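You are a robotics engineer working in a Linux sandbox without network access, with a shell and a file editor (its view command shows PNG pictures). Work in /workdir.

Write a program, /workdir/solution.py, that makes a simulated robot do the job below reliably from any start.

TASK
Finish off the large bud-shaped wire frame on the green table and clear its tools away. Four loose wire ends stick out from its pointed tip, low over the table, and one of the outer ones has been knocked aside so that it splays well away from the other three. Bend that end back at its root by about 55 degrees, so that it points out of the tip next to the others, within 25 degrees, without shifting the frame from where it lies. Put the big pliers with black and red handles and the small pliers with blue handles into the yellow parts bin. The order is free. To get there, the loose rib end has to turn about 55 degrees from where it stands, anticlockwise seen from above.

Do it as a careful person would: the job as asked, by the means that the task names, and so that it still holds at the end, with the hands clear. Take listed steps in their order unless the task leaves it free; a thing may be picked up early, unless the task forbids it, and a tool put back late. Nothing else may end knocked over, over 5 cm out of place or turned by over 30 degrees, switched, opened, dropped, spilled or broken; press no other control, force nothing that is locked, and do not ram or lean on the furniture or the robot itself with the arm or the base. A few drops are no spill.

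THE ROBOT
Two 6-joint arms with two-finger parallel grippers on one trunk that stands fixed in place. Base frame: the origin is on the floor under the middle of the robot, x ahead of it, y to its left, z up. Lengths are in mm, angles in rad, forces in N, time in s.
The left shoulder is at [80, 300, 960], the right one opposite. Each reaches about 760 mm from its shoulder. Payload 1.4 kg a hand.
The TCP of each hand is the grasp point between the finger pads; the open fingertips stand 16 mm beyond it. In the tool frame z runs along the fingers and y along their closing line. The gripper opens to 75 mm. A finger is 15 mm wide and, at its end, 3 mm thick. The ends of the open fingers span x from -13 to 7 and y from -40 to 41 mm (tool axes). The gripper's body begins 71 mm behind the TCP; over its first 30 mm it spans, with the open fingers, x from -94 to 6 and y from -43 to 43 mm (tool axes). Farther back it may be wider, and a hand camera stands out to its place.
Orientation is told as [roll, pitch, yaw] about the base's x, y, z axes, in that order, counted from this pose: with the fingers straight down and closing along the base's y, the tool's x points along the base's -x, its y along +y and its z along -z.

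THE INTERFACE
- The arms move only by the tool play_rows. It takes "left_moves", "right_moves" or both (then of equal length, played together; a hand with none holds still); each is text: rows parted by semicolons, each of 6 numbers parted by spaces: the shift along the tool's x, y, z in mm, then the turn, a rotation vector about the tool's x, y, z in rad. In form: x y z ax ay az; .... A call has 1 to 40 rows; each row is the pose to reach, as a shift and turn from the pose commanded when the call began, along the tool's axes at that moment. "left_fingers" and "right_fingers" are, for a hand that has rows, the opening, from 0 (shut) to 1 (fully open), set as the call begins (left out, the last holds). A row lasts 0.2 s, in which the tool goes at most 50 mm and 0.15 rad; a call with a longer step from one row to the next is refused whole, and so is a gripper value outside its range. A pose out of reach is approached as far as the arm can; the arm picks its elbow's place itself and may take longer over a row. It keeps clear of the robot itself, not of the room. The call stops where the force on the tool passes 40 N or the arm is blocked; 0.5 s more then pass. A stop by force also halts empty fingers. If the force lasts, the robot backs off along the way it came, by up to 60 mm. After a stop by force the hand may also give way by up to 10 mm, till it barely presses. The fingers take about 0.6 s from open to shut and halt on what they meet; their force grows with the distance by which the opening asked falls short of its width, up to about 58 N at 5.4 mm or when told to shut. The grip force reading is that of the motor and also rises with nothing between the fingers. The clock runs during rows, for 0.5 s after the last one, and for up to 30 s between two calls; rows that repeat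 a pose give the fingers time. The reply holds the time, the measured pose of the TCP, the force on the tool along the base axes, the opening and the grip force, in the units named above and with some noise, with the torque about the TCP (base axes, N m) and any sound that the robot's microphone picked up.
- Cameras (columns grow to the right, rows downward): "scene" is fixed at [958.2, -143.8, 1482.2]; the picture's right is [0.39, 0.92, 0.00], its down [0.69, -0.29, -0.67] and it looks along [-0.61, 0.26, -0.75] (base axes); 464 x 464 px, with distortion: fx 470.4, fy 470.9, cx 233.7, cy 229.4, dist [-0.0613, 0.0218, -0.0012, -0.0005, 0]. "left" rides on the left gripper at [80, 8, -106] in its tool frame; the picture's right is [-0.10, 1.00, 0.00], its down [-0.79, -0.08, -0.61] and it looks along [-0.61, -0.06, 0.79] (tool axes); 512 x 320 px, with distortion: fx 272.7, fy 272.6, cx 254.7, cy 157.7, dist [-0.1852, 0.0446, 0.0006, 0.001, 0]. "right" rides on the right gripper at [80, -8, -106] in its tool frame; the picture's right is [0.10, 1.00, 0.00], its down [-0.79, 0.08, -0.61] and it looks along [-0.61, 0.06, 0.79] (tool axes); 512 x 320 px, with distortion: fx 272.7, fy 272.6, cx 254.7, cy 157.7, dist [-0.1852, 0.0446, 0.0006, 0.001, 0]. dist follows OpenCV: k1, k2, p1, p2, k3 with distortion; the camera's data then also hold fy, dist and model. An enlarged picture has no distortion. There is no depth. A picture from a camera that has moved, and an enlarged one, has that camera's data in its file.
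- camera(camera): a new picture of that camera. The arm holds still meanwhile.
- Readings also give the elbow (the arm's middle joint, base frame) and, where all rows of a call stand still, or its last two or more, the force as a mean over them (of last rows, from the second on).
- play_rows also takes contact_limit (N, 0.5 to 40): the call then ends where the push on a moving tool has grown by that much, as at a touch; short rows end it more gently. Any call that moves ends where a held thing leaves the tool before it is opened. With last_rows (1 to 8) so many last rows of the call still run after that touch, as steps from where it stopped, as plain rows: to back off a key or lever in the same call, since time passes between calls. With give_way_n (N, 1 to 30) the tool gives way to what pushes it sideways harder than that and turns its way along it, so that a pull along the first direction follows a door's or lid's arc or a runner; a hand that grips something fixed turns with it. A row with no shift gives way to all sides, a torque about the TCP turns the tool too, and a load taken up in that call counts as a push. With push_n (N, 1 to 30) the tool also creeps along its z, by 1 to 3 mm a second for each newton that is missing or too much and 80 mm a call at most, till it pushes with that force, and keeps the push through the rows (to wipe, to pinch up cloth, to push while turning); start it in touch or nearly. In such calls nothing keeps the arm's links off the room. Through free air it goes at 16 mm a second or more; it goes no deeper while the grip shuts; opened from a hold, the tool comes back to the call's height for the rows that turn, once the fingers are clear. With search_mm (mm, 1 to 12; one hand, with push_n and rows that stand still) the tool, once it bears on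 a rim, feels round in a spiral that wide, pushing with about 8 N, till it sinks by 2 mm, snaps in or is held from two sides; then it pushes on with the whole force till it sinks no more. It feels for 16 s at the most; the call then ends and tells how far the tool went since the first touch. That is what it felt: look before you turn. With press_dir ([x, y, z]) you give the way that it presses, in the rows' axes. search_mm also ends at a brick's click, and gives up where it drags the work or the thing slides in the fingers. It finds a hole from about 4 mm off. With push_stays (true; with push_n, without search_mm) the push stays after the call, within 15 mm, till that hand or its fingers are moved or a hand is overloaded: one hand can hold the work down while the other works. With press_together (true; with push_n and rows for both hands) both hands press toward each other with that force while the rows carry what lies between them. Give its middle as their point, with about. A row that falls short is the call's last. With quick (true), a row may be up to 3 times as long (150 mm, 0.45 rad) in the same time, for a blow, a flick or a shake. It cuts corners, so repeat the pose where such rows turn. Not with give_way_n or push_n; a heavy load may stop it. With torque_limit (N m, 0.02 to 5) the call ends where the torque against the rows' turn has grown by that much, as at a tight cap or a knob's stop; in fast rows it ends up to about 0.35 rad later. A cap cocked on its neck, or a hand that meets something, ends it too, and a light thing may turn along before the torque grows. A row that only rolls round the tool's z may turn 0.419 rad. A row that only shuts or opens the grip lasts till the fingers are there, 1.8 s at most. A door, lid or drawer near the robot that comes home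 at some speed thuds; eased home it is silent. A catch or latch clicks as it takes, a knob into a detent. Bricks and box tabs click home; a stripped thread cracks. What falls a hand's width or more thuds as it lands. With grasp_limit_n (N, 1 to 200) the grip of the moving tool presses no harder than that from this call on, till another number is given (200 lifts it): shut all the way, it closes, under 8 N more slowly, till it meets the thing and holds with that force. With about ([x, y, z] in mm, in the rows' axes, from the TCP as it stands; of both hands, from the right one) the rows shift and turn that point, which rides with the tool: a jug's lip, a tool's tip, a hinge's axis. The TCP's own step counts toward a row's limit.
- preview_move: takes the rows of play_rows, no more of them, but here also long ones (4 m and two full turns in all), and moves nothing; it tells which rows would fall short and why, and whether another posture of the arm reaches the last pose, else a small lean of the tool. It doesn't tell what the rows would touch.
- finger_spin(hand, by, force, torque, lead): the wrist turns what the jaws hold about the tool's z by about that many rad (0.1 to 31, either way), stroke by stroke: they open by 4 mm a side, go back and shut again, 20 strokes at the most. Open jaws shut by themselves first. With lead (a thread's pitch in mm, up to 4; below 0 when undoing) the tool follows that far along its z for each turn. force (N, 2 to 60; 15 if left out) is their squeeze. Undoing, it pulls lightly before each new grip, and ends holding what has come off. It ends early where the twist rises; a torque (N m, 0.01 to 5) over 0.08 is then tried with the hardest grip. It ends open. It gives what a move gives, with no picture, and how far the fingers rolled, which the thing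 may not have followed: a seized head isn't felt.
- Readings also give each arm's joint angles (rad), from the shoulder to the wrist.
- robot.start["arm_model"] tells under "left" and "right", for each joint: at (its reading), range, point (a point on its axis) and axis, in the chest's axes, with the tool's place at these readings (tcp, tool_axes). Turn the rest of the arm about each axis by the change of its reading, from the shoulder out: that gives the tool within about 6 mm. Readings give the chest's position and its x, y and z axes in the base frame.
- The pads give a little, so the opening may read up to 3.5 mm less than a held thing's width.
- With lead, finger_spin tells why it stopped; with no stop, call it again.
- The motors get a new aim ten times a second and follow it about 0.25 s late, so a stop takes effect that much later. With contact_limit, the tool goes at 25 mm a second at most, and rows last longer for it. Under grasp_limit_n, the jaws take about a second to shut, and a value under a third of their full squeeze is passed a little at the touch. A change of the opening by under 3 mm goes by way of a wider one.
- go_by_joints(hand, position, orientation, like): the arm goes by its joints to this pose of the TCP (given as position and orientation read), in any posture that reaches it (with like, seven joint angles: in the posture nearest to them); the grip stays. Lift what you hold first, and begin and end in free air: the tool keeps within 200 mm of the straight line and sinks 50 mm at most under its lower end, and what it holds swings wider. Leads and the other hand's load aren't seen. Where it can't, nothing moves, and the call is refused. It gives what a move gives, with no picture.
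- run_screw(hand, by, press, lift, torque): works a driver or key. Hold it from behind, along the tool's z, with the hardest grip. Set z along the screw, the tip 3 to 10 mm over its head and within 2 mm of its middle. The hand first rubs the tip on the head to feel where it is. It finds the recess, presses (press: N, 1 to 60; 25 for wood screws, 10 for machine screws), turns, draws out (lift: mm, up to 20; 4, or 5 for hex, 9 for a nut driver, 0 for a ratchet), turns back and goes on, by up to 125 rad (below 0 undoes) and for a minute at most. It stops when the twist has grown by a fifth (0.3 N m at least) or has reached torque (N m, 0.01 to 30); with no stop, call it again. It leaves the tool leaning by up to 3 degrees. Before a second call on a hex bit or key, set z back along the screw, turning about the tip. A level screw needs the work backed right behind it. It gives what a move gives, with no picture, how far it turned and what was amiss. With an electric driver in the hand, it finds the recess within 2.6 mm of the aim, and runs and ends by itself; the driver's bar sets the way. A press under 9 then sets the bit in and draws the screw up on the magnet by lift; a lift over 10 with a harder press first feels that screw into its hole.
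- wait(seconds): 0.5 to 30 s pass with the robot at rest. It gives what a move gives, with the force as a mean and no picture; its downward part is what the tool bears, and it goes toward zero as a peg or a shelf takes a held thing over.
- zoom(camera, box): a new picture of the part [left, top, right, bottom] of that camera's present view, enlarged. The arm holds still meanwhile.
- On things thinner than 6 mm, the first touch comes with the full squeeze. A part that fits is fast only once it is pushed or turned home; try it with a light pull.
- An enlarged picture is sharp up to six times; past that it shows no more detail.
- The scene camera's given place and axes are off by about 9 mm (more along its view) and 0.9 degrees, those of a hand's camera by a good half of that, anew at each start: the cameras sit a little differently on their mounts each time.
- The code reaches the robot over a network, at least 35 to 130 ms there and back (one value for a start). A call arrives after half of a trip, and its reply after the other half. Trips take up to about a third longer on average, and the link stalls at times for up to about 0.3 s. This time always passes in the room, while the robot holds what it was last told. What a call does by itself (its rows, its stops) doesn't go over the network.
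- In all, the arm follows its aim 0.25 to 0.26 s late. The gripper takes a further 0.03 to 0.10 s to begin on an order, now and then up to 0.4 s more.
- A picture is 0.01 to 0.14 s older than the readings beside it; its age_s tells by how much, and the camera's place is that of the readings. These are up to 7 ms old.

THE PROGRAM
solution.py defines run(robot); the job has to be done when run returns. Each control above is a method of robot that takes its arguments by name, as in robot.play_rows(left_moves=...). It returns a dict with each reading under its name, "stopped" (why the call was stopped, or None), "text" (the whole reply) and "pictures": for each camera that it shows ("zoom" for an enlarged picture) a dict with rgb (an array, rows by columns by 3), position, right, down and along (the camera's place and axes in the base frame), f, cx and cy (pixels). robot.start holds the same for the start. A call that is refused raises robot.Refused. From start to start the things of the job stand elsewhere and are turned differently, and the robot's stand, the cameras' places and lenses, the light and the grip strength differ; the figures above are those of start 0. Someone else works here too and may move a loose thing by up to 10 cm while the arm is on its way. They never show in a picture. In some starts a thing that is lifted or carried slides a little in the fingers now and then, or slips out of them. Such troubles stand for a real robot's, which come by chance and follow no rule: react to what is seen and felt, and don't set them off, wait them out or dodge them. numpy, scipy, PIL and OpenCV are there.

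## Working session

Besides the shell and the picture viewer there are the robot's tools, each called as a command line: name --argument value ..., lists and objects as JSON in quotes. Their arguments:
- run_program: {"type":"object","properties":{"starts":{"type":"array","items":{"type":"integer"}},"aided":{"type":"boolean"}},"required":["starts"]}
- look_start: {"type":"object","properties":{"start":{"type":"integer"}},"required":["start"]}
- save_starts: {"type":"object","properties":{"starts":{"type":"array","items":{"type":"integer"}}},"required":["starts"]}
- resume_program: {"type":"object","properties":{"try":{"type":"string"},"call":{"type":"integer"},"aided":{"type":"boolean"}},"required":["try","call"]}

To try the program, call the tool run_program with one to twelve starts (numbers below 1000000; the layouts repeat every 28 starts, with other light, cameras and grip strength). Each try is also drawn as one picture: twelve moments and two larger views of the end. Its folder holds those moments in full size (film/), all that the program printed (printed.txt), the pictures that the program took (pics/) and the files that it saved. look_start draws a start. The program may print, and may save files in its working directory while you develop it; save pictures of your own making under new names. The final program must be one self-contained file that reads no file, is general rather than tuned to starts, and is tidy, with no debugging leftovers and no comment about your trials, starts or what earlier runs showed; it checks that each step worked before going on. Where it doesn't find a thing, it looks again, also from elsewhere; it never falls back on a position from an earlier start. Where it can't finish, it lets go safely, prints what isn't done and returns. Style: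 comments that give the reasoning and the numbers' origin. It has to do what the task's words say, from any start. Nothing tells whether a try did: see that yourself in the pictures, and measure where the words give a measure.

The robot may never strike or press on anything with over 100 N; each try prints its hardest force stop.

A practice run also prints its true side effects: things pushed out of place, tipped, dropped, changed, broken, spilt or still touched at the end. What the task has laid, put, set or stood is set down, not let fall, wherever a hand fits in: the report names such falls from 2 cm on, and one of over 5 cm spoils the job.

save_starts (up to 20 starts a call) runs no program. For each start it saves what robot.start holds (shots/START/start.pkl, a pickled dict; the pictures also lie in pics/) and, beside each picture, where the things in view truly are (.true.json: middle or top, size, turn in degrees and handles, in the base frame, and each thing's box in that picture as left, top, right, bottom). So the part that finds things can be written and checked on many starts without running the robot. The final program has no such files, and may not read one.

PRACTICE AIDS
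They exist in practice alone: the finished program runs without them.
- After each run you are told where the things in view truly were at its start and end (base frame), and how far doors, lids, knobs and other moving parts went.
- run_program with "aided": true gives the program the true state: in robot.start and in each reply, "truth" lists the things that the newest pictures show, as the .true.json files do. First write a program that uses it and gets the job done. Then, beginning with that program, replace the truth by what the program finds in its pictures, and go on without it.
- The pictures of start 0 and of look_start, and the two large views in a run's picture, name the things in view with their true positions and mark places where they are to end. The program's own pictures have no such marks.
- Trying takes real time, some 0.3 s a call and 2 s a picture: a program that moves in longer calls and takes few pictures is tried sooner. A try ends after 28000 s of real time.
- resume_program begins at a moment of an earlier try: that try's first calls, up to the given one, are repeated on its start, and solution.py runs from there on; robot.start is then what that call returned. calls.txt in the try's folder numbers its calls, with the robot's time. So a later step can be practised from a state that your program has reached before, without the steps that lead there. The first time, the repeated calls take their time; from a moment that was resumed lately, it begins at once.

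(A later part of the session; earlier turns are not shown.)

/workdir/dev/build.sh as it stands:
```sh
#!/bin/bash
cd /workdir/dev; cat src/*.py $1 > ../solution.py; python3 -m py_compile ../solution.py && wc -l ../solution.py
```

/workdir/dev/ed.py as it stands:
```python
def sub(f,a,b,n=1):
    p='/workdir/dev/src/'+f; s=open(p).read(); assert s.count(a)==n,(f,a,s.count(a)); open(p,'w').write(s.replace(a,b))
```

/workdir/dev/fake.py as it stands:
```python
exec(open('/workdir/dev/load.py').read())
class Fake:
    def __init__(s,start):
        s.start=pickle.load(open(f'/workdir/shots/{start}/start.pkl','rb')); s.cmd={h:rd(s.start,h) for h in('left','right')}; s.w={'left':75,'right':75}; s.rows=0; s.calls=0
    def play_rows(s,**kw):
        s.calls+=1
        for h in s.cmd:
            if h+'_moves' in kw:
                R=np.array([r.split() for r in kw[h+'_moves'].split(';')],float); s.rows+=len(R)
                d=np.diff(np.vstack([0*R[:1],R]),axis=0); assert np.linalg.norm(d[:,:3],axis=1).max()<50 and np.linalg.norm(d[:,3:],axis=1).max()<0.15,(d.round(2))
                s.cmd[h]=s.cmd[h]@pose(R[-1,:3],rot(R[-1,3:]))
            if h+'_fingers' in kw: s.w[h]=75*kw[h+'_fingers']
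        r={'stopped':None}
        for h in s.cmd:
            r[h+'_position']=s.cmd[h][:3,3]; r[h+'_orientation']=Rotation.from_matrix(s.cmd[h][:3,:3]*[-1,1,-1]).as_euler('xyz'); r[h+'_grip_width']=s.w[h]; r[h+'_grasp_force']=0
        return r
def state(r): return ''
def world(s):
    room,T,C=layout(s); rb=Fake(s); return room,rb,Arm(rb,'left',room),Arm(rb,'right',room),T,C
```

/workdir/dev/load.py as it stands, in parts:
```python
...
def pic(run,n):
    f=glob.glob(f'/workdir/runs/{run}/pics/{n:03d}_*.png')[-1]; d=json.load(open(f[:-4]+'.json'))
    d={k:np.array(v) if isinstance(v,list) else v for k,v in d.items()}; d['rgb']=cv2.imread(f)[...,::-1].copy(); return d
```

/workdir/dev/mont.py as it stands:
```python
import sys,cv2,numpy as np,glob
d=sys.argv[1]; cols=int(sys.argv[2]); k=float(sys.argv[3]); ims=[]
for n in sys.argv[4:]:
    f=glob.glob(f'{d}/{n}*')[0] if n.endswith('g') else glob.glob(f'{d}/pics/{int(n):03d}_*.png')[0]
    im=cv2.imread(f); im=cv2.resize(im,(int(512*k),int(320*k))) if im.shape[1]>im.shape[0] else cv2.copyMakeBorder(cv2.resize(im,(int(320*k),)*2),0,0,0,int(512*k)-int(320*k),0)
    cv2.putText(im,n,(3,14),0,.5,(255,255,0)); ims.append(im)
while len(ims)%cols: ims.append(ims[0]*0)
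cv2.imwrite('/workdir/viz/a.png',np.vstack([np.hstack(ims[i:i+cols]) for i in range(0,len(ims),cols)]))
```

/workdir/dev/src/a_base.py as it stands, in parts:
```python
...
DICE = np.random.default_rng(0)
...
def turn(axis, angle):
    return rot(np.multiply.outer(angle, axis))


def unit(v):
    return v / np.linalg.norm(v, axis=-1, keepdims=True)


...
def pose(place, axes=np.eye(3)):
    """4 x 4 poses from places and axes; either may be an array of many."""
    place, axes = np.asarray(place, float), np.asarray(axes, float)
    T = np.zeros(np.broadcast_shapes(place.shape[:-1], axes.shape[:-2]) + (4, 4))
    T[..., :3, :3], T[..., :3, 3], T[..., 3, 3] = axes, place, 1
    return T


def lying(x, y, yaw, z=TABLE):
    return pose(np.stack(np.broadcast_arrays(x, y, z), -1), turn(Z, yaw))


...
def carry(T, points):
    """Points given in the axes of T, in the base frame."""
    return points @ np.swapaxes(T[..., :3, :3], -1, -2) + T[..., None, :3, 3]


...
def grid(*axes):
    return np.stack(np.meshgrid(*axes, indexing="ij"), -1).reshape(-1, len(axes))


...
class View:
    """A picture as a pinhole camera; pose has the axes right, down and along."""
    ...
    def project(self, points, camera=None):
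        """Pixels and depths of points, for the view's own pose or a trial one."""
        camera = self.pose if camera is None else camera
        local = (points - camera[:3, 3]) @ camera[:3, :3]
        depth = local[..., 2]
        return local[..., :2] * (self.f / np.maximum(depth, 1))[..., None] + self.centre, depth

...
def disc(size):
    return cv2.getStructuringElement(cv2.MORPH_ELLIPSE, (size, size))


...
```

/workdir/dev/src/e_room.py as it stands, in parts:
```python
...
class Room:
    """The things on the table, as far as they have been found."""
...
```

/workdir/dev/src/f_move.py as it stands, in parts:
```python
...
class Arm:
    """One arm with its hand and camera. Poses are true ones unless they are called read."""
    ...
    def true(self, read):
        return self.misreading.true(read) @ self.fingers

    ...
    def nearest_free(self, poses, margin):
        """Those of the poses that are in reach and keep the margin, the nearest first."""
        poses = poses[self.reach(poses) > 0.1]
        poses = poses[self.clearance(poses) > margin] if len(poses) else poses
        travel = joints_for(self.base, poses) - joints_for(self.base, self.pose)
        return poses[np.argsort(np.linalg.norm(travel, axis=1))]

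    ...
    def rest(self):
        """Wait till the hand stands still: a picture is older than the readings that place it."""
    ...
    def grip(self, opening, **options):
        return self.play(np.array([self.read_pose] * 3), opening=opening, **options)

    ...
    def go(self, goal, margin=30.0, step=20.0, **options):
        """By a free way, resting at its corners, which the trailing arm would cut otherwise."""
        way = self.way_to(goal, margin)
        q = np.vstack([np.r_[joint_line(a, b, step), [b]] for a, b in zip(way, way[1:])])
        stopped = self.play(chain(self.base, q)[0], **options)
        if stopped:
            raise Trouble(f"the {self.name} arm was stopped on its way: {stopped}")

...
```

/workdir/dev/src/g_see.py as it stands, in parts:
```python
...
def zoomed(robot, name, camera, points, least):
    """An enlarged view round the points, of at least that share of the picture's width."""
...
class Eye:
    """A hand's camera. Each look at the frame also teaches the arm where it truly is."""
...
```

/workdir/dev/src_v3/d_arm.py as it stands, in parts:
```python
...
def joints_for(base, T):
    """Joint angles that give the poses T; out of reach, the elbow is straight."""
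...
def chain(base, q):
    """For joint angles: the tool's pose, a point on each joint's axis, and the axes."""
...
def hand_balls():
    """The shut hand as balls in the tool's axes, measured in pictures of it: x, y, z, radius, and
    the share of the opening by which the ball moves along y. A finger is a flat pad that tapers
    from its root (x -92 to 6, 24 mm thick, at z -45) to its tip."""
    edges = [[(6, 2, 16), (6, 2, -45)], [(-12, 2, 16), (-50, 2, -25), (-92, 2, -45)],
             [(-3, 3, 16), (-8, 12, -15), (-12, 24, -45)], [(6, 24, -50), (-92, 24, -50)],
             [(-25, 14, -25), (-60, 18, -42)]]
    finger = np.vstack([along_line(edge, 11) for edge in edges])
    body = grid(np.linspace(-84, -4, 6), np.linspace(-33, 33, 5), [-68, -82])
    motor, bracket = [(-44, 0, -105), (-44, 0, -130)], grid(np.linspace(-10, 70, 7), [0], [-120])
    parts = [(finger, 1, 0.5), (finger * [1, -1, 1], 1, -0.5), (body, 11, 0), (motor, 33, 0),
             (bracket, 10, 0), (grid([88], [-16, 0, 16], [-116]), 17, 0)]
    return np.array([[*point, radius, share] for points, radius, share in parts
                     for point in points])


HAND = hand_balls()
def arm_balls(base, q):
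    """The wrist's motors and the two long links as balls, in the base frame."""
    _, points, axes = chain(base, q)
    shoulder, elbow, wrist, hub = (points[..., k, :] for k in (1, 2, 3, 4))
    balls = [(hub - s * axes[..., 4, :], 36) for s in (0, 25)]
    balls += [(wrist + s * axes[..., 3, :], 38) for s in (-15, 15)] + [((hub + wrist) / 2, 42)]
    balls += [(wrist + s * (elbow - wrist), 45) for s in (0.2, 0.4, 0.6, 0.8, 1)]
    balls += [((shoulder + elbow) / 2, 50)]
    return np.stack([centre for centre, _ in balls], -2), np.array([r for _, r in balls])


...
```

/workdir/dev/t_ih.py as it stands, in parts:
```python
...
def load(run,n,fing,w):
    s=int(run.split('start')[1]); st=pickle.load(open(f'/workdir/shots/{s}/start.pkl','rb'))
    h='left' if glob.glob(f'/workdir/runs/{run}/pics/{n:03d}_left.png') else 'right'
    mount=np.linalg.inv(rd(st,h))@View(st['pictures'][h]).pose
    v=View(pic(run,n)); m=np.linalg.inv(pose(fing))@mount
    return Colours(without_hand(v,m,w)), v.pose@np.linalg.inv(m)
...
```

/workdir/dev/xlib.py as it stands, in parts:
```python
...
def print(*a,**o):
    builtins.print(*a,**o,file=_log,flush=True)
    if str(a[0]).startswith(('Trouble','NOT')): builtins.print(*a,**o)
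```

```bash
cd /workdir; ls runs/032_start27/pics | grep png | tr '\n' ' '; rm viz/a.png; N=$(ls runs/032_start27/pics | grep 'zoom.png' | cut -c1-3 | tr '\n' ' '); python3 dev/mont.py runs/032_start27 2 1.6 $N; python3 - <<'E'
import json,glob,numpy as np
seen={}
for s in range(32):
    T=[t for f in glob.glob(f'/workdir/shots/{s}/pics/*.true.json') for t in json.load(open(f))['things']]
    F=[t for t in T if t['name']=='large wire frame']
    if not F: continue
    C=np.array([*F[0]['centre'][:2],720])
    for t in T:
        if 'end' in t['name'] and 'pivot' in t:
            k=(t['name'],tuple(np.round(np.array(t['axis']),1)))
            seen.setdefault(k,[]).append(np.r_[np.array(t['pivot'])-C,np.array(t['centre'])-C])
for k,v in sorted(seen.items()):
    m=np.mean(v,0); print(k[0],len(v),m[:3].round(),(2*m[3:]-m[:3]).round())
names=set(t['name'] for s in range(32) for f in glob.glob(f'/workdir/shots/{s}/pics/*.true.json') for t in json.load(open(f))['things']); print(names)
E
```

```text
071_left.png 072_right.png 073_scene.png 074_zoom.png 081_right.png 082_zoom.png 085_right.png 086_zoom.png 093_right.png 094_zoom.png long hooked wire end middle 9 [148.  29. 236.] [174.  37. 234.]
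long hooked wire end tip 9 [172.  33. 239.] [150.  29. 247.]
loose rib end middle 12 [   6. -188.   38.] [   0. -226.   34.]
loose rib end middle 3 [ -21. -158.   43.] [ -47. -170.   57.]
loose rib end middle 18 [  22. -187.   48.] [  34. -231.   54.]
loose rib end middle 6 [  42. -178.   42.] [  54. -210.   40.]
loose rib end tip 18 [  33. -230.   54.] [  39. -272.   60.]
loose rib end tip 12 [  54. -211.   41.] [  68. -241.   39.]
loose rib end tip 12 [   1. -225.   34.] [   1. -263.   30.]
loose rib end tip 12 [ -46. -170.   56.] [ -72. -176.   68.]
raised wire end middle 9 [-120.   52.  251.] [-100.   64.  263.]
raised wire end tip 12 [-101.   66.  262.] [-81.  80. 272.]
short hooked wire end middle 9 [ 64.   5. 265.] [ 88.   7. 271.]
short hooked wire end tip 9 [ 88.   7. 272.] [ 86.   3. 282.]
upright wire end 6 [-46. 432. 100.] [-46. 432. 116.]
upright wire end 24 [-150.  496.  100.] [-150.  496.  114.]
upright wire end 3 [-86. 600. 100.] [-86. 600. 118.]
upright wire end middle 24 [ 18. 536. 117.] [ 20. 536. 147.]
upright wire end middle 18 [-46. 432. 116.] [-46. 430. 146.]
upright wire end middle 21 [-150.  496.  115.] [-152.  496.  143.]
upright wire end tip 39 [-45. 430. 145.] [-45. 428. 173.]
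upright wire end tip 24 [-152.  495.  142.] [-154.  495.  170.]
upright wire end tip 15 [ 20. 537. 147.] [ 22. 537. 177.]
upright wire end tip 3 [-86. 603. 150.] [-88. 605. 182.]
{'short hooked wire end tip', 'raised wire end middle', 'loose rib end tip', 'small blue pliers', 'upright wire end', 'short hooked wire end middle', 'loose rib end middle', 'thick wooden mandrel', 'upright wire end middle', 'raised wire end tip', 'long hooked wire end middle', 'upright wire end tip', 'scrap tray', 'combination pliers', 'small started wire frame', 'red lamp cord', 'pliers handle', 'parts bin', 'large wire frame', 'long hooked wire end tip'}
```

View /workdir/viz/a.png

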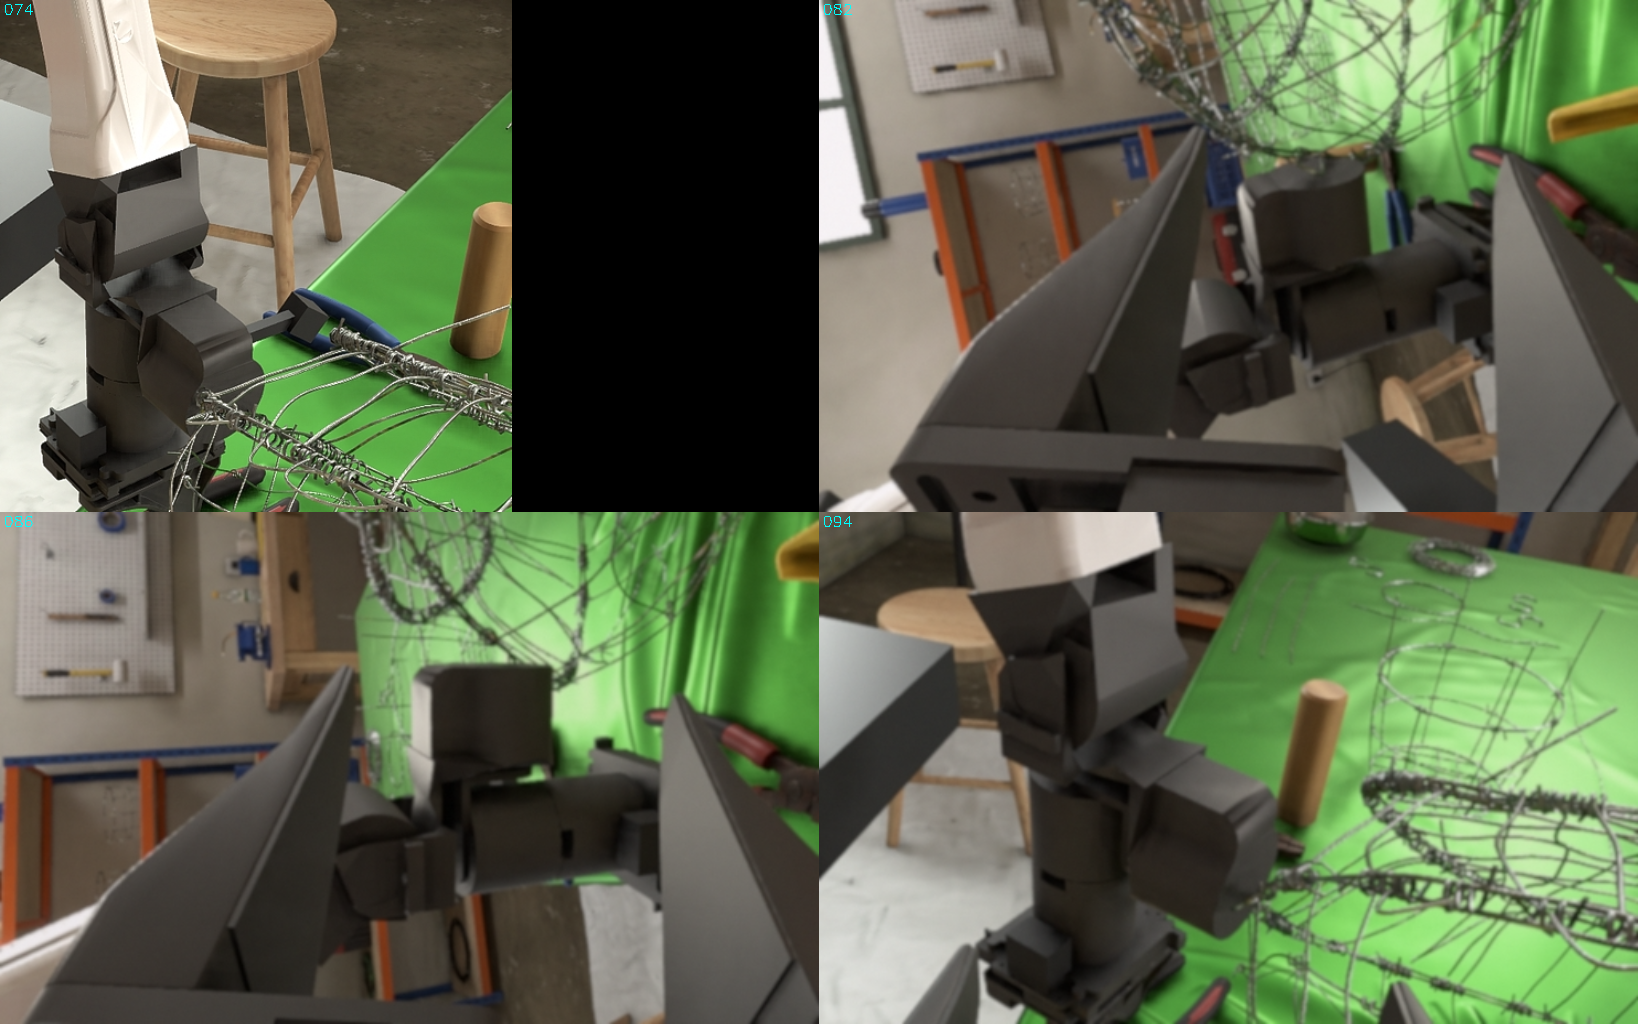

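```bash
cd /workdir/dev; cat > t_ov2.py <<'E'
from load import *
RUN='032_start27'
T,q7=pickle.load(open(f'../runs/{RUN}/left.pkl','rb'))
base=np.array([60,300,960.]); q=joints_for(base,T); print(q,q7)
_,pts,axes=chain(base,q); print(pts,axes)
ims=[]
for n in (74,82,86,94):
    v=View(pic(RUN,n)); k=800/v.rgb.shape[1] if n!=74 else 500/464
    im=cv2.resize(v.rgb[...,::-1].copy(),None,fx=k,fy=k,interpolation=cv2.INTER_CUBIC)
    im=(255*(im/255.)**.6).astype(np.uint8)
    c,r=arm_balls(base,q); h=HAND[HAND[:,3]>5]
    c=np.r_[c,carry(T,h[:,:3])]; r=np.r_[r,h[:,3]]
    px,d=v.project(c)
    for p,dd,rr in zip(px,d,r): cv2.circle(im,tuple((p*k).astype(int)),int(rr*v.f/dd*k),(0,255,255) if rr>20 else (255,255,0),1)
    hub=pts[4]
    for s in range(0,121,20):
        p=v.project(hub-s*axes[4])[0]*k; cv2.circle(im,tuple(p.astype(int)),3,(0,0,255),-1)
    ims.append(cv2.copyMakeBorder(im,0,500-im.shape[0],0,800-im.shape[1],0))
cv2.imwrite('../viz/a.png',np.vstack([np.hstack(ims[:2]),np.hstack(ims[2:4])]))
E
rm ../viz/a.png; OMP_NUM_THREADS=1 timeout 300 python3 t_ov2.py
```

```text
[-0.33  0.54  2.26  0.32 -0.05  1.5 ] [ 0.34  0.54  0.    2.26  0.32  1.52 -1.5 ]
[[  60.    300.    960.  ]
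 [  78.89  293.44  960.  ]
 [ 207.11  248.94 1186.45]
 [ 337.21  203.78  975.05]
 [ 338.28  203.41  901.16]
 [ 338.28  203.41  901.16]] [[ 0.    0.    1.  ]
 [ 0.33  0.94  0.  ]
 [ 0.33  0.94  0.  ]
 [ 0.33  0.94  0.  ]
 [-0.94  0.33 -0.02]
 [-0.   -0.05 -1.  ]]
```

View /workdir/viz/a.png

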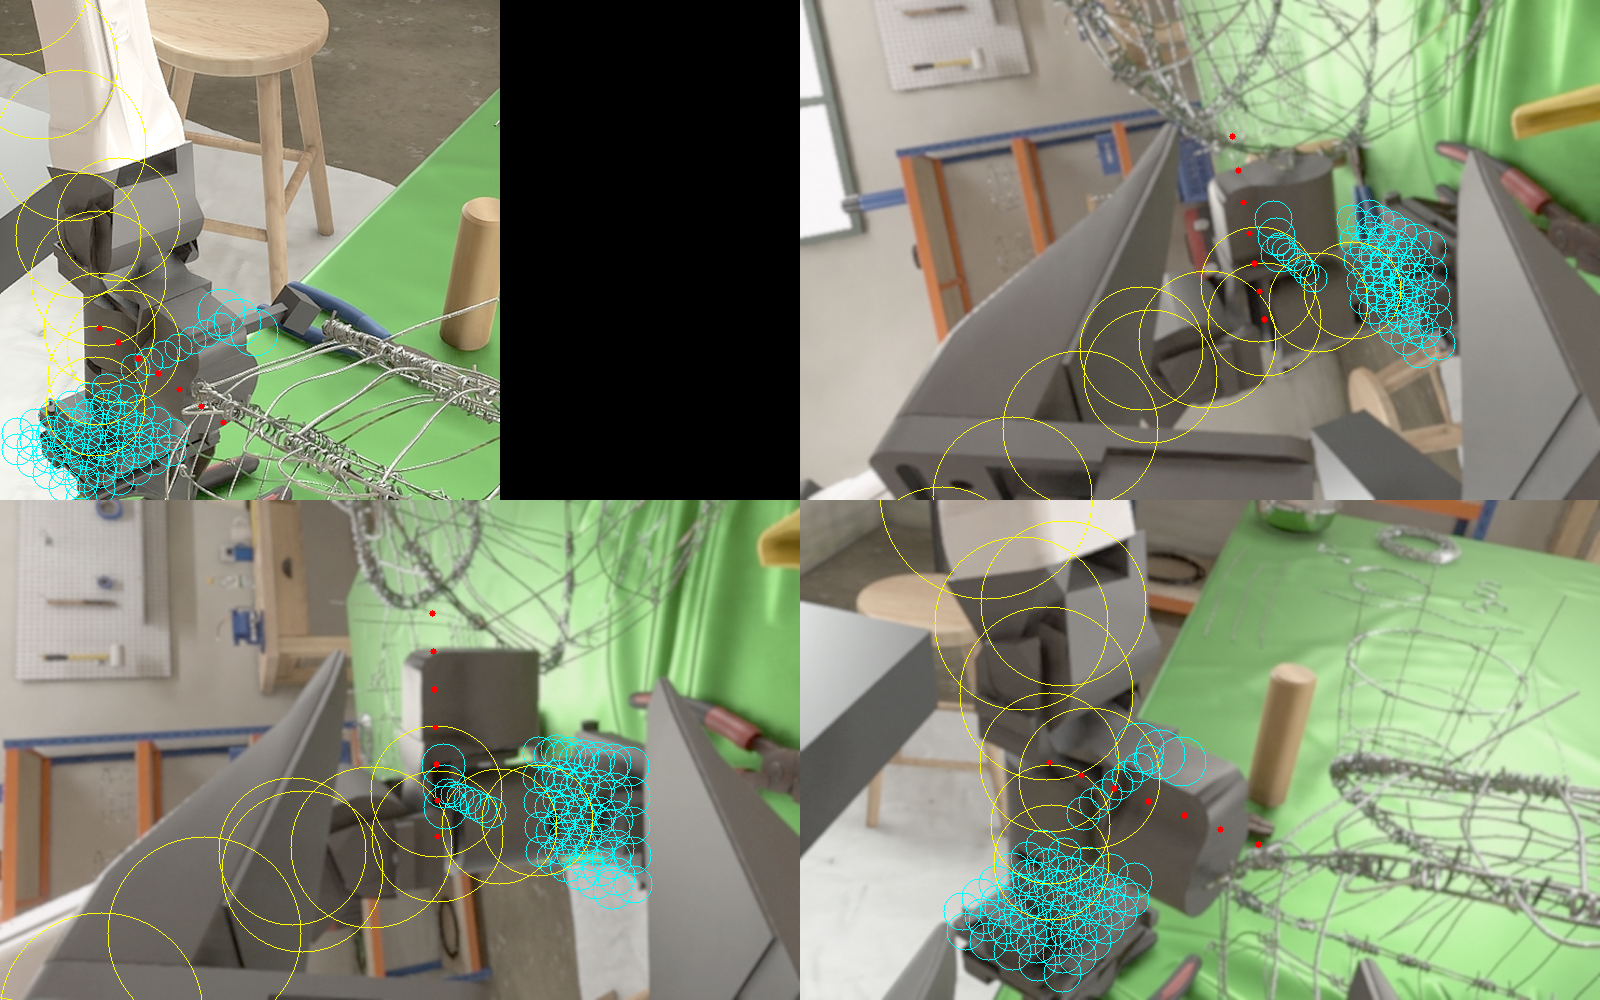

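```bash
cd /workdir/dev; grep -h -o "[a-z ]* end[a-z ]* middle \[[^]]*\]" -r ../runs/*/printed.txt 2>/dev/null | head; python3 - <<'E'
from ed import sub
sub('d_arm.py','''    body = grid(np.linspace(-84, -4, 6), np.linspace(-33, 33, 5), [-68, -82])
    motor, bracket = [(-44, 0, -105), (-44, 0, -130)], grid(np.linspace(-10, 70, 7), [0], [-120])
    parts = [(finger, 1, 0.5), (finger * [1, -1, 1], 1, -0.5), (body, 11, 0), (motor, 33, 0),
             (bracket, 10, 0), (grid([88], [-16, 0, 16], [-116]), 17, 0)]''','''    body = grid(np.linspace(-84, -4, 6), np.linspace(-33, 33, 5), [-68, -86])
    motor, bracket = grid([-44], [0], [-105, -125, -145]), grid(np.linspace(-10, 70, 7), [0], [-120])
    parts = [(finger, 1, 0.5), (finger * [1, -1, 1], 1, -0.5), (body, 11, 0), (motor, 33, 0),
             ([(-82, 0, -104)], 19, 0), (bracket, 10, 0), (grid([88], [-16, 0, 16], [-116]), 17, 0)]''')
sub('d_arm.py','''    balls = [(hub - s * axes[..., 4, :], 36) for s in (0, 25)]
''','''    across, out, down = axes[..., 3, :], -axes[..., 4, :], unit(hub - wrist)
    # The motor that leans the hand is a block 60 mm across that stands out by 93 mm.
    balls = [(hub + s * out, 38) for s in (0, 28, 56)]
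    balls += [(hub + 78 * out + a * across + b * down, 19) for a, b in grid([-16, 16], [-16, 16])]
''')
sub('d_arm.py','''(wrist + s * axes[..., 3, :], 38) for s in (-15, 15)]''','''(wrist + s * across, 40) for s in (-15, 15)]''')
E
sed -i 's/^for n in (74,82,86,94):/for n,sh in ((74,(26,-12)),(82,(22,-10)),(86,(32,-14)),(94,(24,12))):/; s/tuple((p\*k).astype(int))/tuple((p*k+sh).astype(int))/; s/p=v.project(hub-s\*axes\[4\])\[0\]\*k;/p=v.project(hub-s*axes[4])[0]*k+sh;/' t_ov2.py; rm ../viz/a.png; OMP_NUM_THREADS=1 timeout 300 python3 t_ov2.py >/dev/null
```

```text
(no output)
```

View /workdir/viz/a.png

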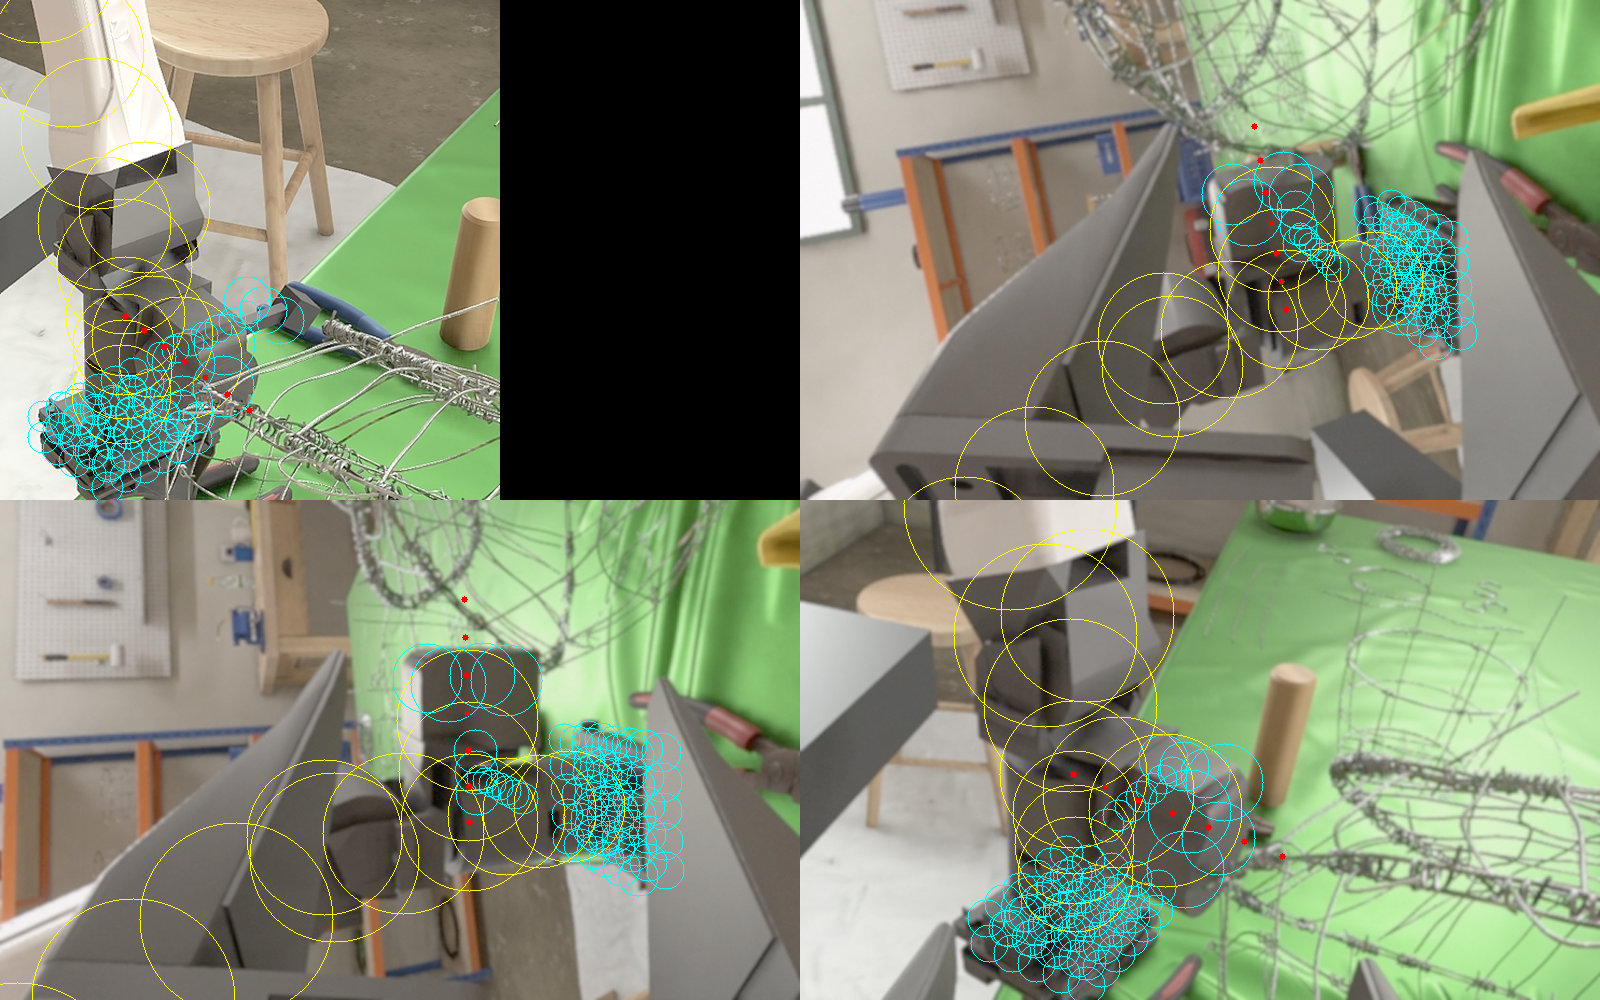

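```bash
cd /workdir/dev; cat > x11.py <<'E'
def run(robot):
    import pickle
    room=Room(); room.frame=lying(638,134,0); room.bin=lying(352,-90,np.pi); room.floor=900
    L,R=[Eye(Arm(robot,n,room)) for n in('left','right')]
    cam=View(robot.start['pictures']['scene']).pose
    out=[]; arm=R.arm
    arm.grip(0)
    for k,sg in (1,1),(1,-1),(0,1),(0,-1),(2,1):
        n=100000
        places=carry(cam,unit(DICE.uniform([-.25,-.3,1],[.25,.25,1],(n,3)))*DICE.uniform(550,800,(n,1)))
        s=unit(places-cam[:3,3])*sg; a=unit(np.cross(s,DICE.normal(size=(n,3))))
        axes=np.roll(np.stack([s,a,np.cross(s,a)],-1),k,-1)
        T=arm.nearest_free(pose(places,axes)@pose([20,0,90]),35)
        print(len(T))
        if len(T):
            arm.go(T[0],30); arm.rest()
            v=zoomed(robot,'scene',cam,carry(arm.pose,grid([-130,130],[-60,60],[30,-270])),.2)
            out.append((arm.read_pose,v))
    pickle.dump([(T,v.__dict__) for T,v in out],open('hand.pkl','wb'))
E
./build.sh x11.py
```

```text
2144 ../solution.py
```

run_program --starts '[27]'

```text
start 27: the program ran to its end; ended at 47 s after 16 calls; force stops 0; side effects: none; picture: runs/033_start27/film.png
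truly, at the start (base frame, mm): combination pliers middle [355.0, 196.0, 728.0], turned -112.0 degrees; scrap tray top [352.0, -90.0, 724.0], turned -180.0 degrees; small blue pliers middle [373.0, 463.0, 727.0], turned -3.0 degrees; parts bin middle [352.0, -90.0, 782.0], turned -180.0 degrees; raised wire end middle middle [528.0, 192.0, 977.0], turned to 0.0 degrees (shut 0.0, open 178.0); raised wire end tip middle [547.0, 207.0, 987.0], turned to -0.0 degrees (shut 0.0, open 178.0); pliers handle middle [384.0, 199.0, 728.0], turned to 1.0 degrees (shut 0.0, open 32.0); loose rib end tip middle [639.0, -110.0, 752.0], turned to -0.0 degrees (shut 0.0, open 178.0); loose rib end tip middle [674.0, -117.0, 777.0], turned to -0.0 degrees (shut 0.0, open 178.0); loose rib end middle middle [641.0, -73.0, 756.0], turned to -0.0 degrees (shut 0.0, open 178.0); loose rib end middle middle [666.0, -75.0, 771.0], turned to -0.0 degrees (shut 0.0, open 178.0); loose rib end middle middle [686.0, -60.0, 761.0], turned to 0.0 degrees (shut 0.0, open 178.0); red lamp cord middle [98.0, -499.0, 1093.0]; pliers handle middle [365.0, 489.0, 726.0], turned to 6.0 degrees (shut 0.0, open 32.0); large wire frame middle [638.0, 134.0, 870.0], turned -180.0 degrees; thick wooden mandrel middle [442.0, 530.0, 780.0], turned -180.0 degrees
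truly, at the end (base frame, mm): combination pliers middle [355.0, 196.0, 728.0], turned -112.0 degrees; scrap tray top [352.0, -90.0, 724.0], turned -180.0 degrees; small blue pliers middle [373.0, 463.0, 727.0], turned -3.0 degrees; parts bin middle [352.0, -90.0, 782.0], turned -180.0 degrees; raised wire end middle middle [528.0, 192.0, 977.0], turned to 0.0 degrees (shut 0.0, open 178.0); raised wire end tip middle [547.0, 207.0, 987.0], turned to -0.0 degrees (shut 0.0, open 178.0); pliers handle middle [384.0, 199.0, 728.0], turned to 1.0 degrees (shut 0.0, open 32.0); large wire frame middle [638.0, 134.0, 870.0], turned -180.0 degrees; pliers handle middle [365.0, 489.0, 726.0], turned to 6.0 degrees (shut 0.0, open 32.0); loose rib end middle middle [641.0, -73.0, 756.0], turned to -0.0 degrees (shut 0.0, open 178.0); thick wooden mandrel middle [442.0, 530.0, 780.0], turned -180.0 degrees
truly, parts that move: raised wire end middle turns from 0 (shut) to 178 (open) degrees: 0 at the start, 0 to 0 on the way, 0 at the end; raised wire end tip turns from 0 (shut) to 178 (open) degrees: -0 at the start, -0 to -0 on the way, -0 at the end; pliers handle turns from 0 (shut) to 32 (open) degrees: 1 at the start, 1 to 1 on the way, 1 at the end; loose rib end tip turns from 0 (shut) to 178 (open) degrees: -0 at the start, -0 to -0 on the way, -0 at the end; loose rib end tip turns from 0 (shut) to 178 (open) degrees: -0 at the start, -0 to -0 on the way, -0 at the end; loose rib end middle turns from 0 (shut) to 178 (open) degrees: -0 at the start, -0 to -0 on the way, -0 at the end; loose rib end middle turns from 0 (shut) to 178 (open) degrees: -0 at the start, -0 to -0 on the way, -0 at the end; loose rib end middle turns from 0 (shut) to 178 (open) degrees: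 0 at the start, 0 to 0 on the way, 0 at the end
5820
0
5665
1177
516
```

```bash
cd /workdir/dev; cat > t_ov3.py <<'E'
from load import *
D=pickle.load(open('../runs/033_start27/hand.pkl','rb'))
base=np.array([60,-300,960.]); ims=[]
SH=eval(sys.argv[1]) if len(sys.argv)>1 else [(0,0,0)]*4
for (T,d),sh in zip(D,SH):
    v=View.__new__(View); v.__dict__=d
    k=700/464
    im=cv2.resize(v.rgb[...,::-1].copy(),None,fx=k,fy=k,interpolation=cv2.INTER_CUBIC)
    im=(255*(im/255.)**.6).astype(np.uint8)
    c,r=arm_balls(base,joints_for(base,T)); h=HAND
    c=np.r_[c,carry(T,h[:,:3])]; r=np.r_[r,h[:,3]]
    px,dd=v.project(c); px=px*k
    o=v.project(carry(T,np.array([[-44.,0,-100]])))[0][0]*k
    px=o+(px-o)@turn(Z,np.radians(sh[2]))[:2,:2].T+sh[:2]
    m=np.zeros(im.shape[:2],np.uint8)
    for p,e,rr in zip(px,dd,r): cv2.circle(m,tuple(p.astype(int)),int(round(rr*v.f/e*k)),255,-1)
    im[(m>0)&(cv2.erode(m,disc(3))==0)]=(0,255,255)
    print(v.f/dd[-1]*k)
    ims.append(im)
cv2.imwrite('../viz/a.png',np.vstack([np.hstack(ims[:2]),np.hstack(ims[2:4])]))
E
rm ../viz/a.png; OMP_NUM_THREADS=1 timeout 300 python3 t_ov3.py
```

```text
2.010294412751028
1.4578707736450955
2.10453885027302
1.918798464272849
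```

View /workdir/viz/a.png

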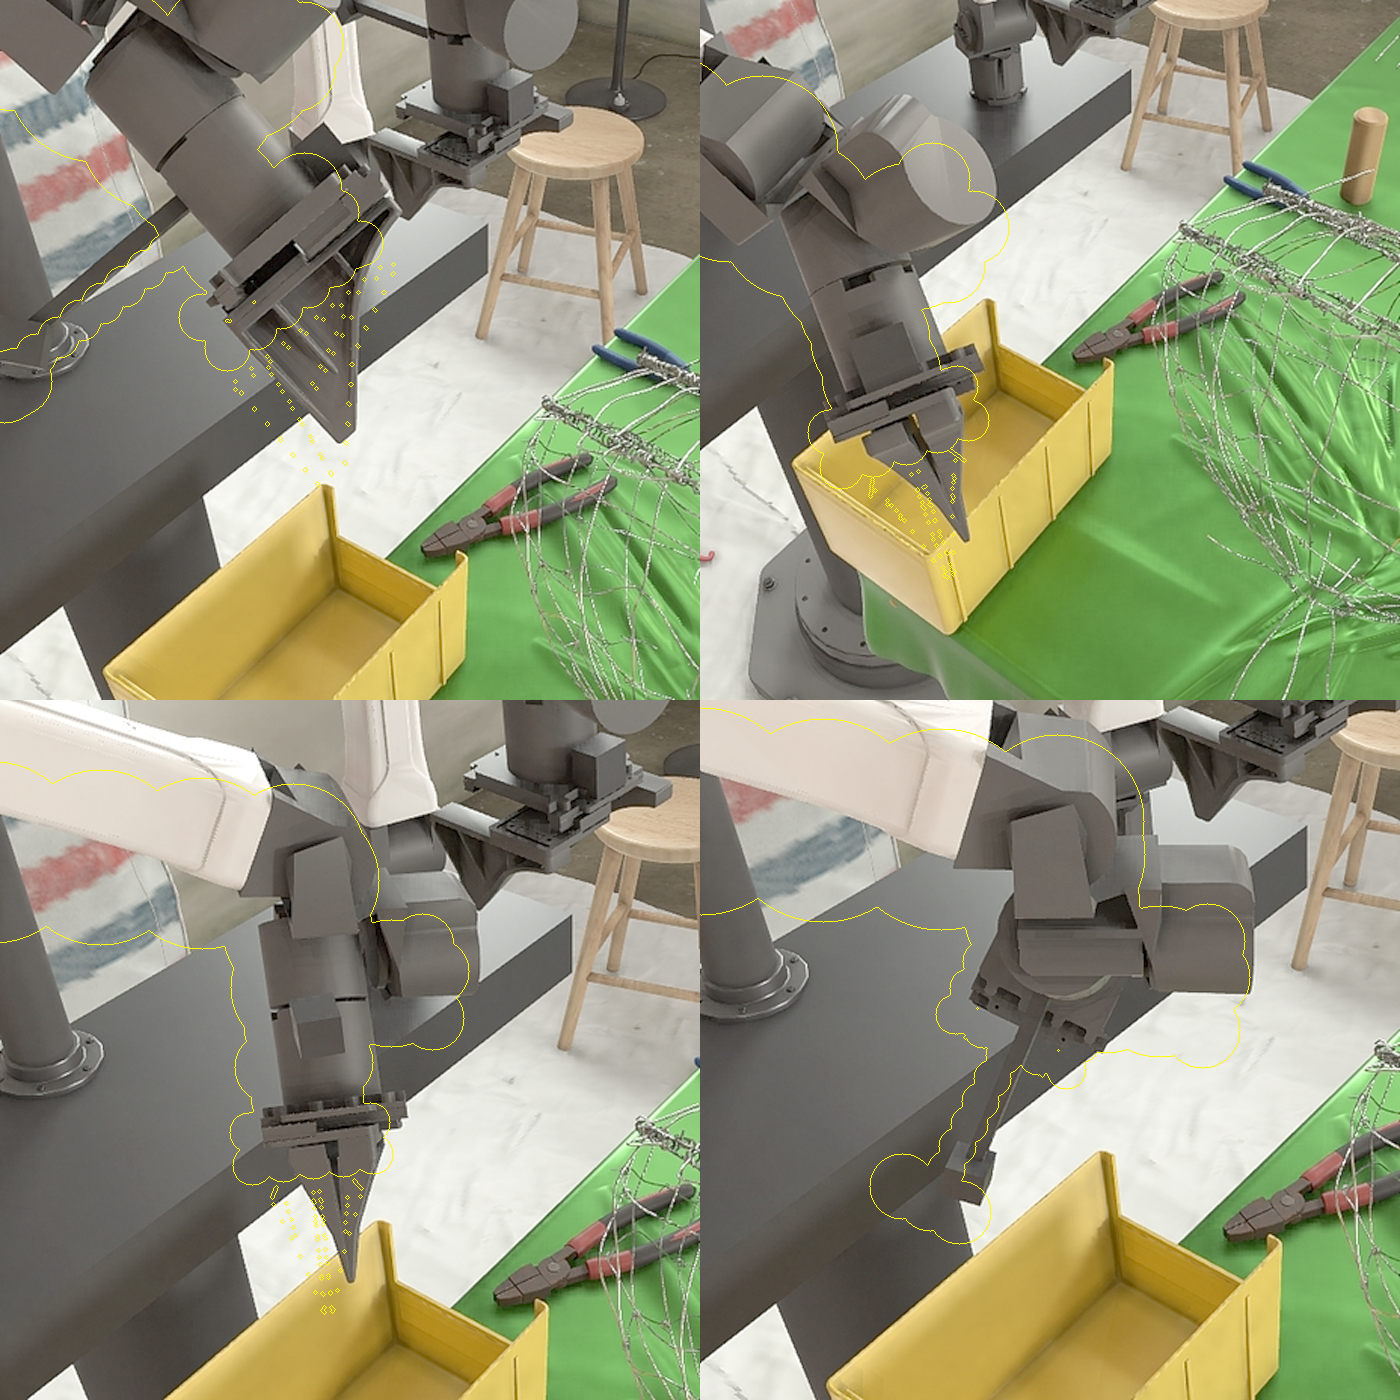

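```bash
cd /workdir/dev; rm ../viz/a.png; OMP_NUM_THREADS=1 timeout 300 python3 t_ov3.py "[(14,-38,0),(17,-36,0),(20,-32,0),(22,-38,0)]" >/dev/null; python3 -c "
import cv2;i=cv2.imread('../viz/a.png');cv2.imwrite('../viz/a.png',cv2.resize(i,None,fx=.8,fy=.8,interpolation=cv2.INTER_AREA))"
```

```text
(no output)
```

View /workdir/viz/a.png

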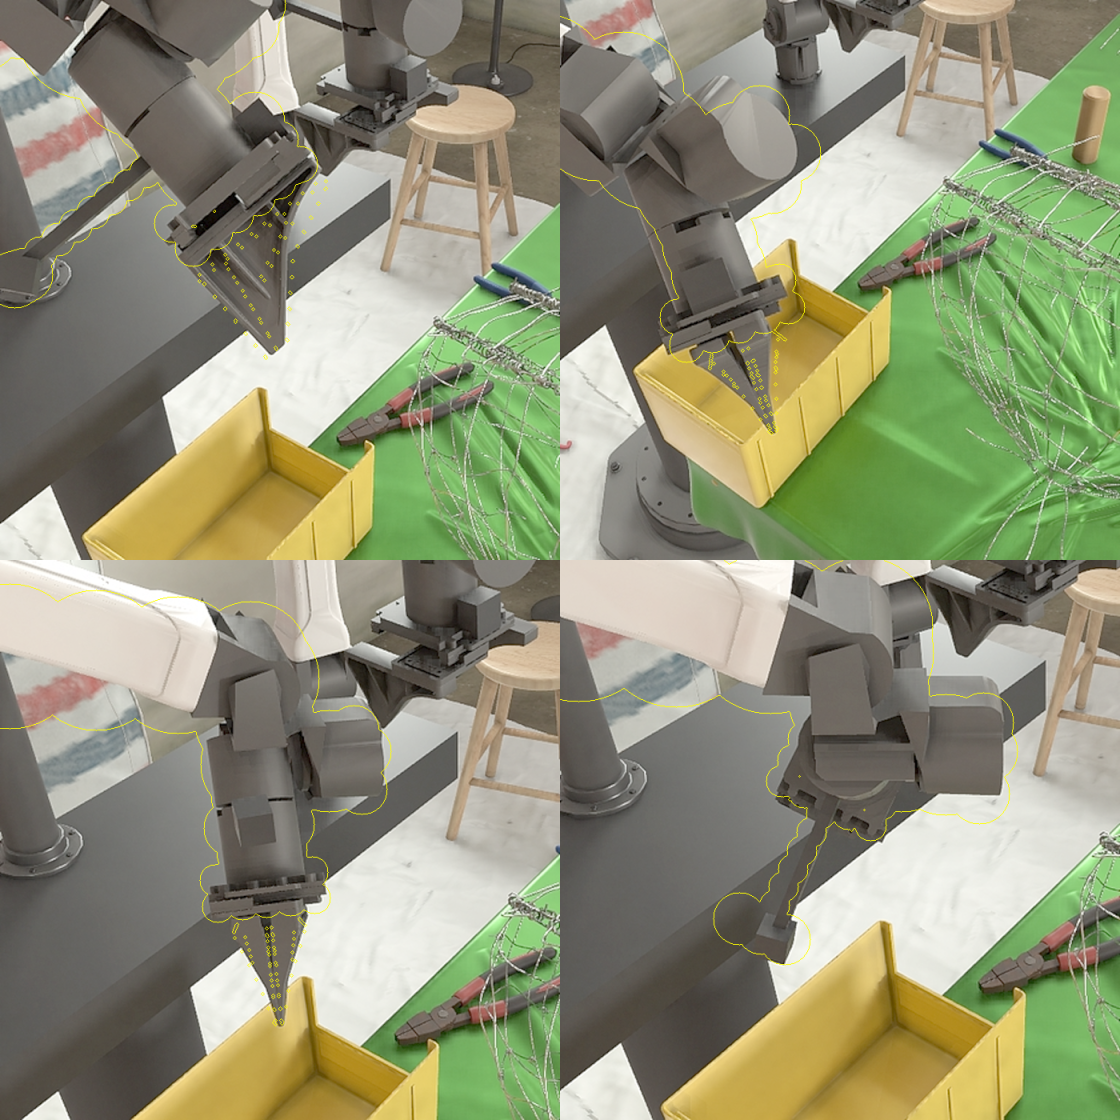

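```bash
cd /workdir/dev; python3 - <<'E'
import json,glob,numpy as np
for s in range(32):
    T={t['name']:t for f in glob.glob(f'/workdir/shots/{s}/pics/*.true.json') for t in json.load(open(f))['things']}
    if 'large wire frame' in T and 'small started wire frame' in T:
        C=np.array(T['large wire frame']['centre'][:2]); t=T['small started wire frame']
        print(s,np.array(t['centre'][:2])-C,t['size'],t['foot_top_z'], np.array(T['thick wooden mandrel']['centre'][:2])-C if 'thick wooden mandrel' in T else '',end=' | ')
E
cat t_pp.py; ls; cat t_mv.py | head -40
```

```text
0 [-66. 516.] [174.0, 173.0, 102.0] [720.0, 821.0] [-196.  396.] | 1 [-66. 516.] [174.0, 173.0, 102.0] [720.0, 821.0] [-196.  396.] | 3 [-66. 516.] [174.0, 173.0, 102.0] [720.0, 821.0] [-196.  396.] | 4 [-66. 516.] [174.0, 173.0, 102.0] [720.0, 821.0] [-196.  396.] | 5 [-66. 516.] [174.0, 173.0, 102.0] [720.0, 821.0] [-196.  396.] | 6 [-66. 516.] [174.0, 173.0, 102.0] [720.0, 821.0] [-196.  396.] | 8 [-66. 516.] [174.0, 173.0, 102.0] [720.0, 821.0] [-196.  396.] | 13 [-66. 516.] [174.0, 173.0, 102.0] [720.0, 821.0] [-196.  396.] | 14 [-66. 516.] [174.0, 173.0, 102.0] [720.0, 821.0] [-196.  396.] | 16 [-66. 517.] [174.0, 173.0, 102.0] [720.0, 821.0] [-196.  397.] | 17 [-66. 517.] [174.0, 173.0, 102.0] [720.0, 821.0] [-196.  397.] | 18 [-66. 516.] [174.0, 173.0, 102.0] [720.0, 821.0] [-196.  396.] | 20 [-66. 516.] [174.0, 173.0, 102.0] [720.0, 821.0] [-196.  396.] | 24 [-66. 516.] [174.0, 173.0, 102.0] [720.0, 821.0] [-196.  396.] | 25 [-66. 516.] [174.0, 173.0, 102.0] [720.0, 821.0] [-196.  396.] | 26 [-66. 516.] [174.0, 173.0, 102.0] [720.0, 821.0] [-196.  396.] | 28 [-66. 516.] [174.0, 173.0, 102.0] [720.0, 821.0] [-196.  396.] | 29 [-66. 516.] [174.0, 173.0, 102.0] [720.0, 821.0] [-196.  396.]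 | 31 [-66. 516.] [174.0, 173.0, 102.0] [720.0, 821.0] [-196.  396.] | exec(open('/workdir/dev/fake.py').read())
def gs(h): return 'h%d z%s'%(h.handle,h.hand[:3,2].round(2))
for s in map(int,sys.argv[1:]):
    room,rb,L,R,T,C=world(s)
    for p in room.pliers:
        room.target=p; o='%2d %-4s'%(s,p.name); t0=time.time(); best=1e9
        for arm in(L,R):
            h,price=min(plan_stowing(arm,p,False),key=lambda x:x[1]); best=min(best,price)
            o+=' | %s %5.1f '%(arm.name[0],price)
            if price<80:
                e,_=plan_placing(arm,h,h.grip()); o+=gs(h)+' xy%.0f,%.0f hd%.0f ln%.0f'%(*e[:2,3],np.degrees(heading(e)),np.degrees(e[2,1]))
        o+=' %.0fs'%(time.time()-t0)
        if best>9:
            for arm in(L,R):
                h,spot,pr=plan_relay(L,p,arm); o+='\n      relay %s %.1f %s %s %.0f %.0fs'%(arm.name[0],pr,gs(h),spot[:2,3].round(),np.degrees(heading(spot)),time.time()-t0)
        print(o,flush=True); p.pose=None
P1.npy
P2.npy
P3.npy
P4.npy
P5.npy
Pall.npy
build.sh
cands.pkl
e1.py
e2.py
e3.py
ed.py
errfit.py
fake.py
h_bend_old.py
handshape.py
lg.sh
lib0.py
lines.pkl
load.py
mont.py
montage.py
reach.py
rec1.py
rec10.py
rec11.py
rec12.py
rec13.py
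rec2.py
rec3.py
rec4.py
rec5.py
rec6.py
rec7.py
rec8.py
rec9.py
src
src_old
src_v2
src_v3
t.py
t_bend.py
t_bend2.py
t_bend3.py
t_bend4.py
t_bend5.py
t_bin.py
t_bn.py
t_bn2.py
t_ctl.py
t_edge.py
t_f.py
t_f2.py
t_fb.py
t_fb2.py
t_fg.py
t_fg2.py
t_fi.py
t_fp.py
t_fr.py
t_fr2.py
t_fr3.py
t_fr4.py
t_ih.py
t_kin.py
t_lay.py
t_lim.py
t_log.py
t_mv.py
t_o.py
t_ov.py
t_ov2.py
t_ov3.py
t_pin.py
t_pl.py
t_plan.py
t_pp.py
t_pt.py
t_q.py
t_scene.py
t_sf.py
t_sh.py
t_tab.py
t_v.py
tab.py
tab2.py
tab3.py
tips1.py
v1.py
votes.npz
wm.py
x1.py
x10.py
x11.py
x12.py
x2.py
x3.py
x4.py
x5.py
x6.py
x7.py
x8.py
x9.py
xlib.py
exec(open('/workdir/dev/fake.py').read())
seed=int(sys.argv[1]); G=np.random.default_rng(seed); n=0
while n<int(sys.argv[2]):
    s=int(G.integers(28)); room,rb,L,R,T,C=world(s)
    if room.bin is None or any(p.pose is None for p in room.pliers): continue
    k=int(G.integers(2)); p=room.pliers[k]; room.target=p
    if k: room.pliers[0].pose=None
    a=G.uniform(0,7); p.pose=nudged(p.pose,np.r_[0,0,G.uniform(-1,1),G.uniform(60,100)*np.r_[np.cos(a),np.sin(a)],0]); p.spread=G.choice([0.05,0.05,0.3])
    c,r=p.balls(p.spread)
    if (room.distance(carry(p.pose,c))-r).min()<2 or p.pose[0,3]<C[0]-330: continue
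    n+=1; t0=time.time(); rel=inside_of(room.frame,p.pose[:3,3])[:2].round()
    best=min(pr for arm in(L,R) for h,pr in plan_stowing(arm,p,False)); o='%2d %-4s %s %4.0f direct %.0f'%(s,p.name,rel,np.degrees(heading(p.pose)),best)
    if best>9:
        rl=min(plan_relay(L,p,arm)[2] for arm in(L,R)); o+=' relay %.0f'%rl
        if min(best,rl+8)>20:
            for LEAN in(0.01,0.45):
                o+=' | drag '+' '.join('%.0f'%plan_drag(L,p,h)[2] for h in(-1,1,0))
            o+=' R '+' '.join('%.0f'%plan_drag(R,p,h)[2] for h in(-1,1,0))
    print(o,'%.0fs'%(time.time()-t0),flush=True)
```

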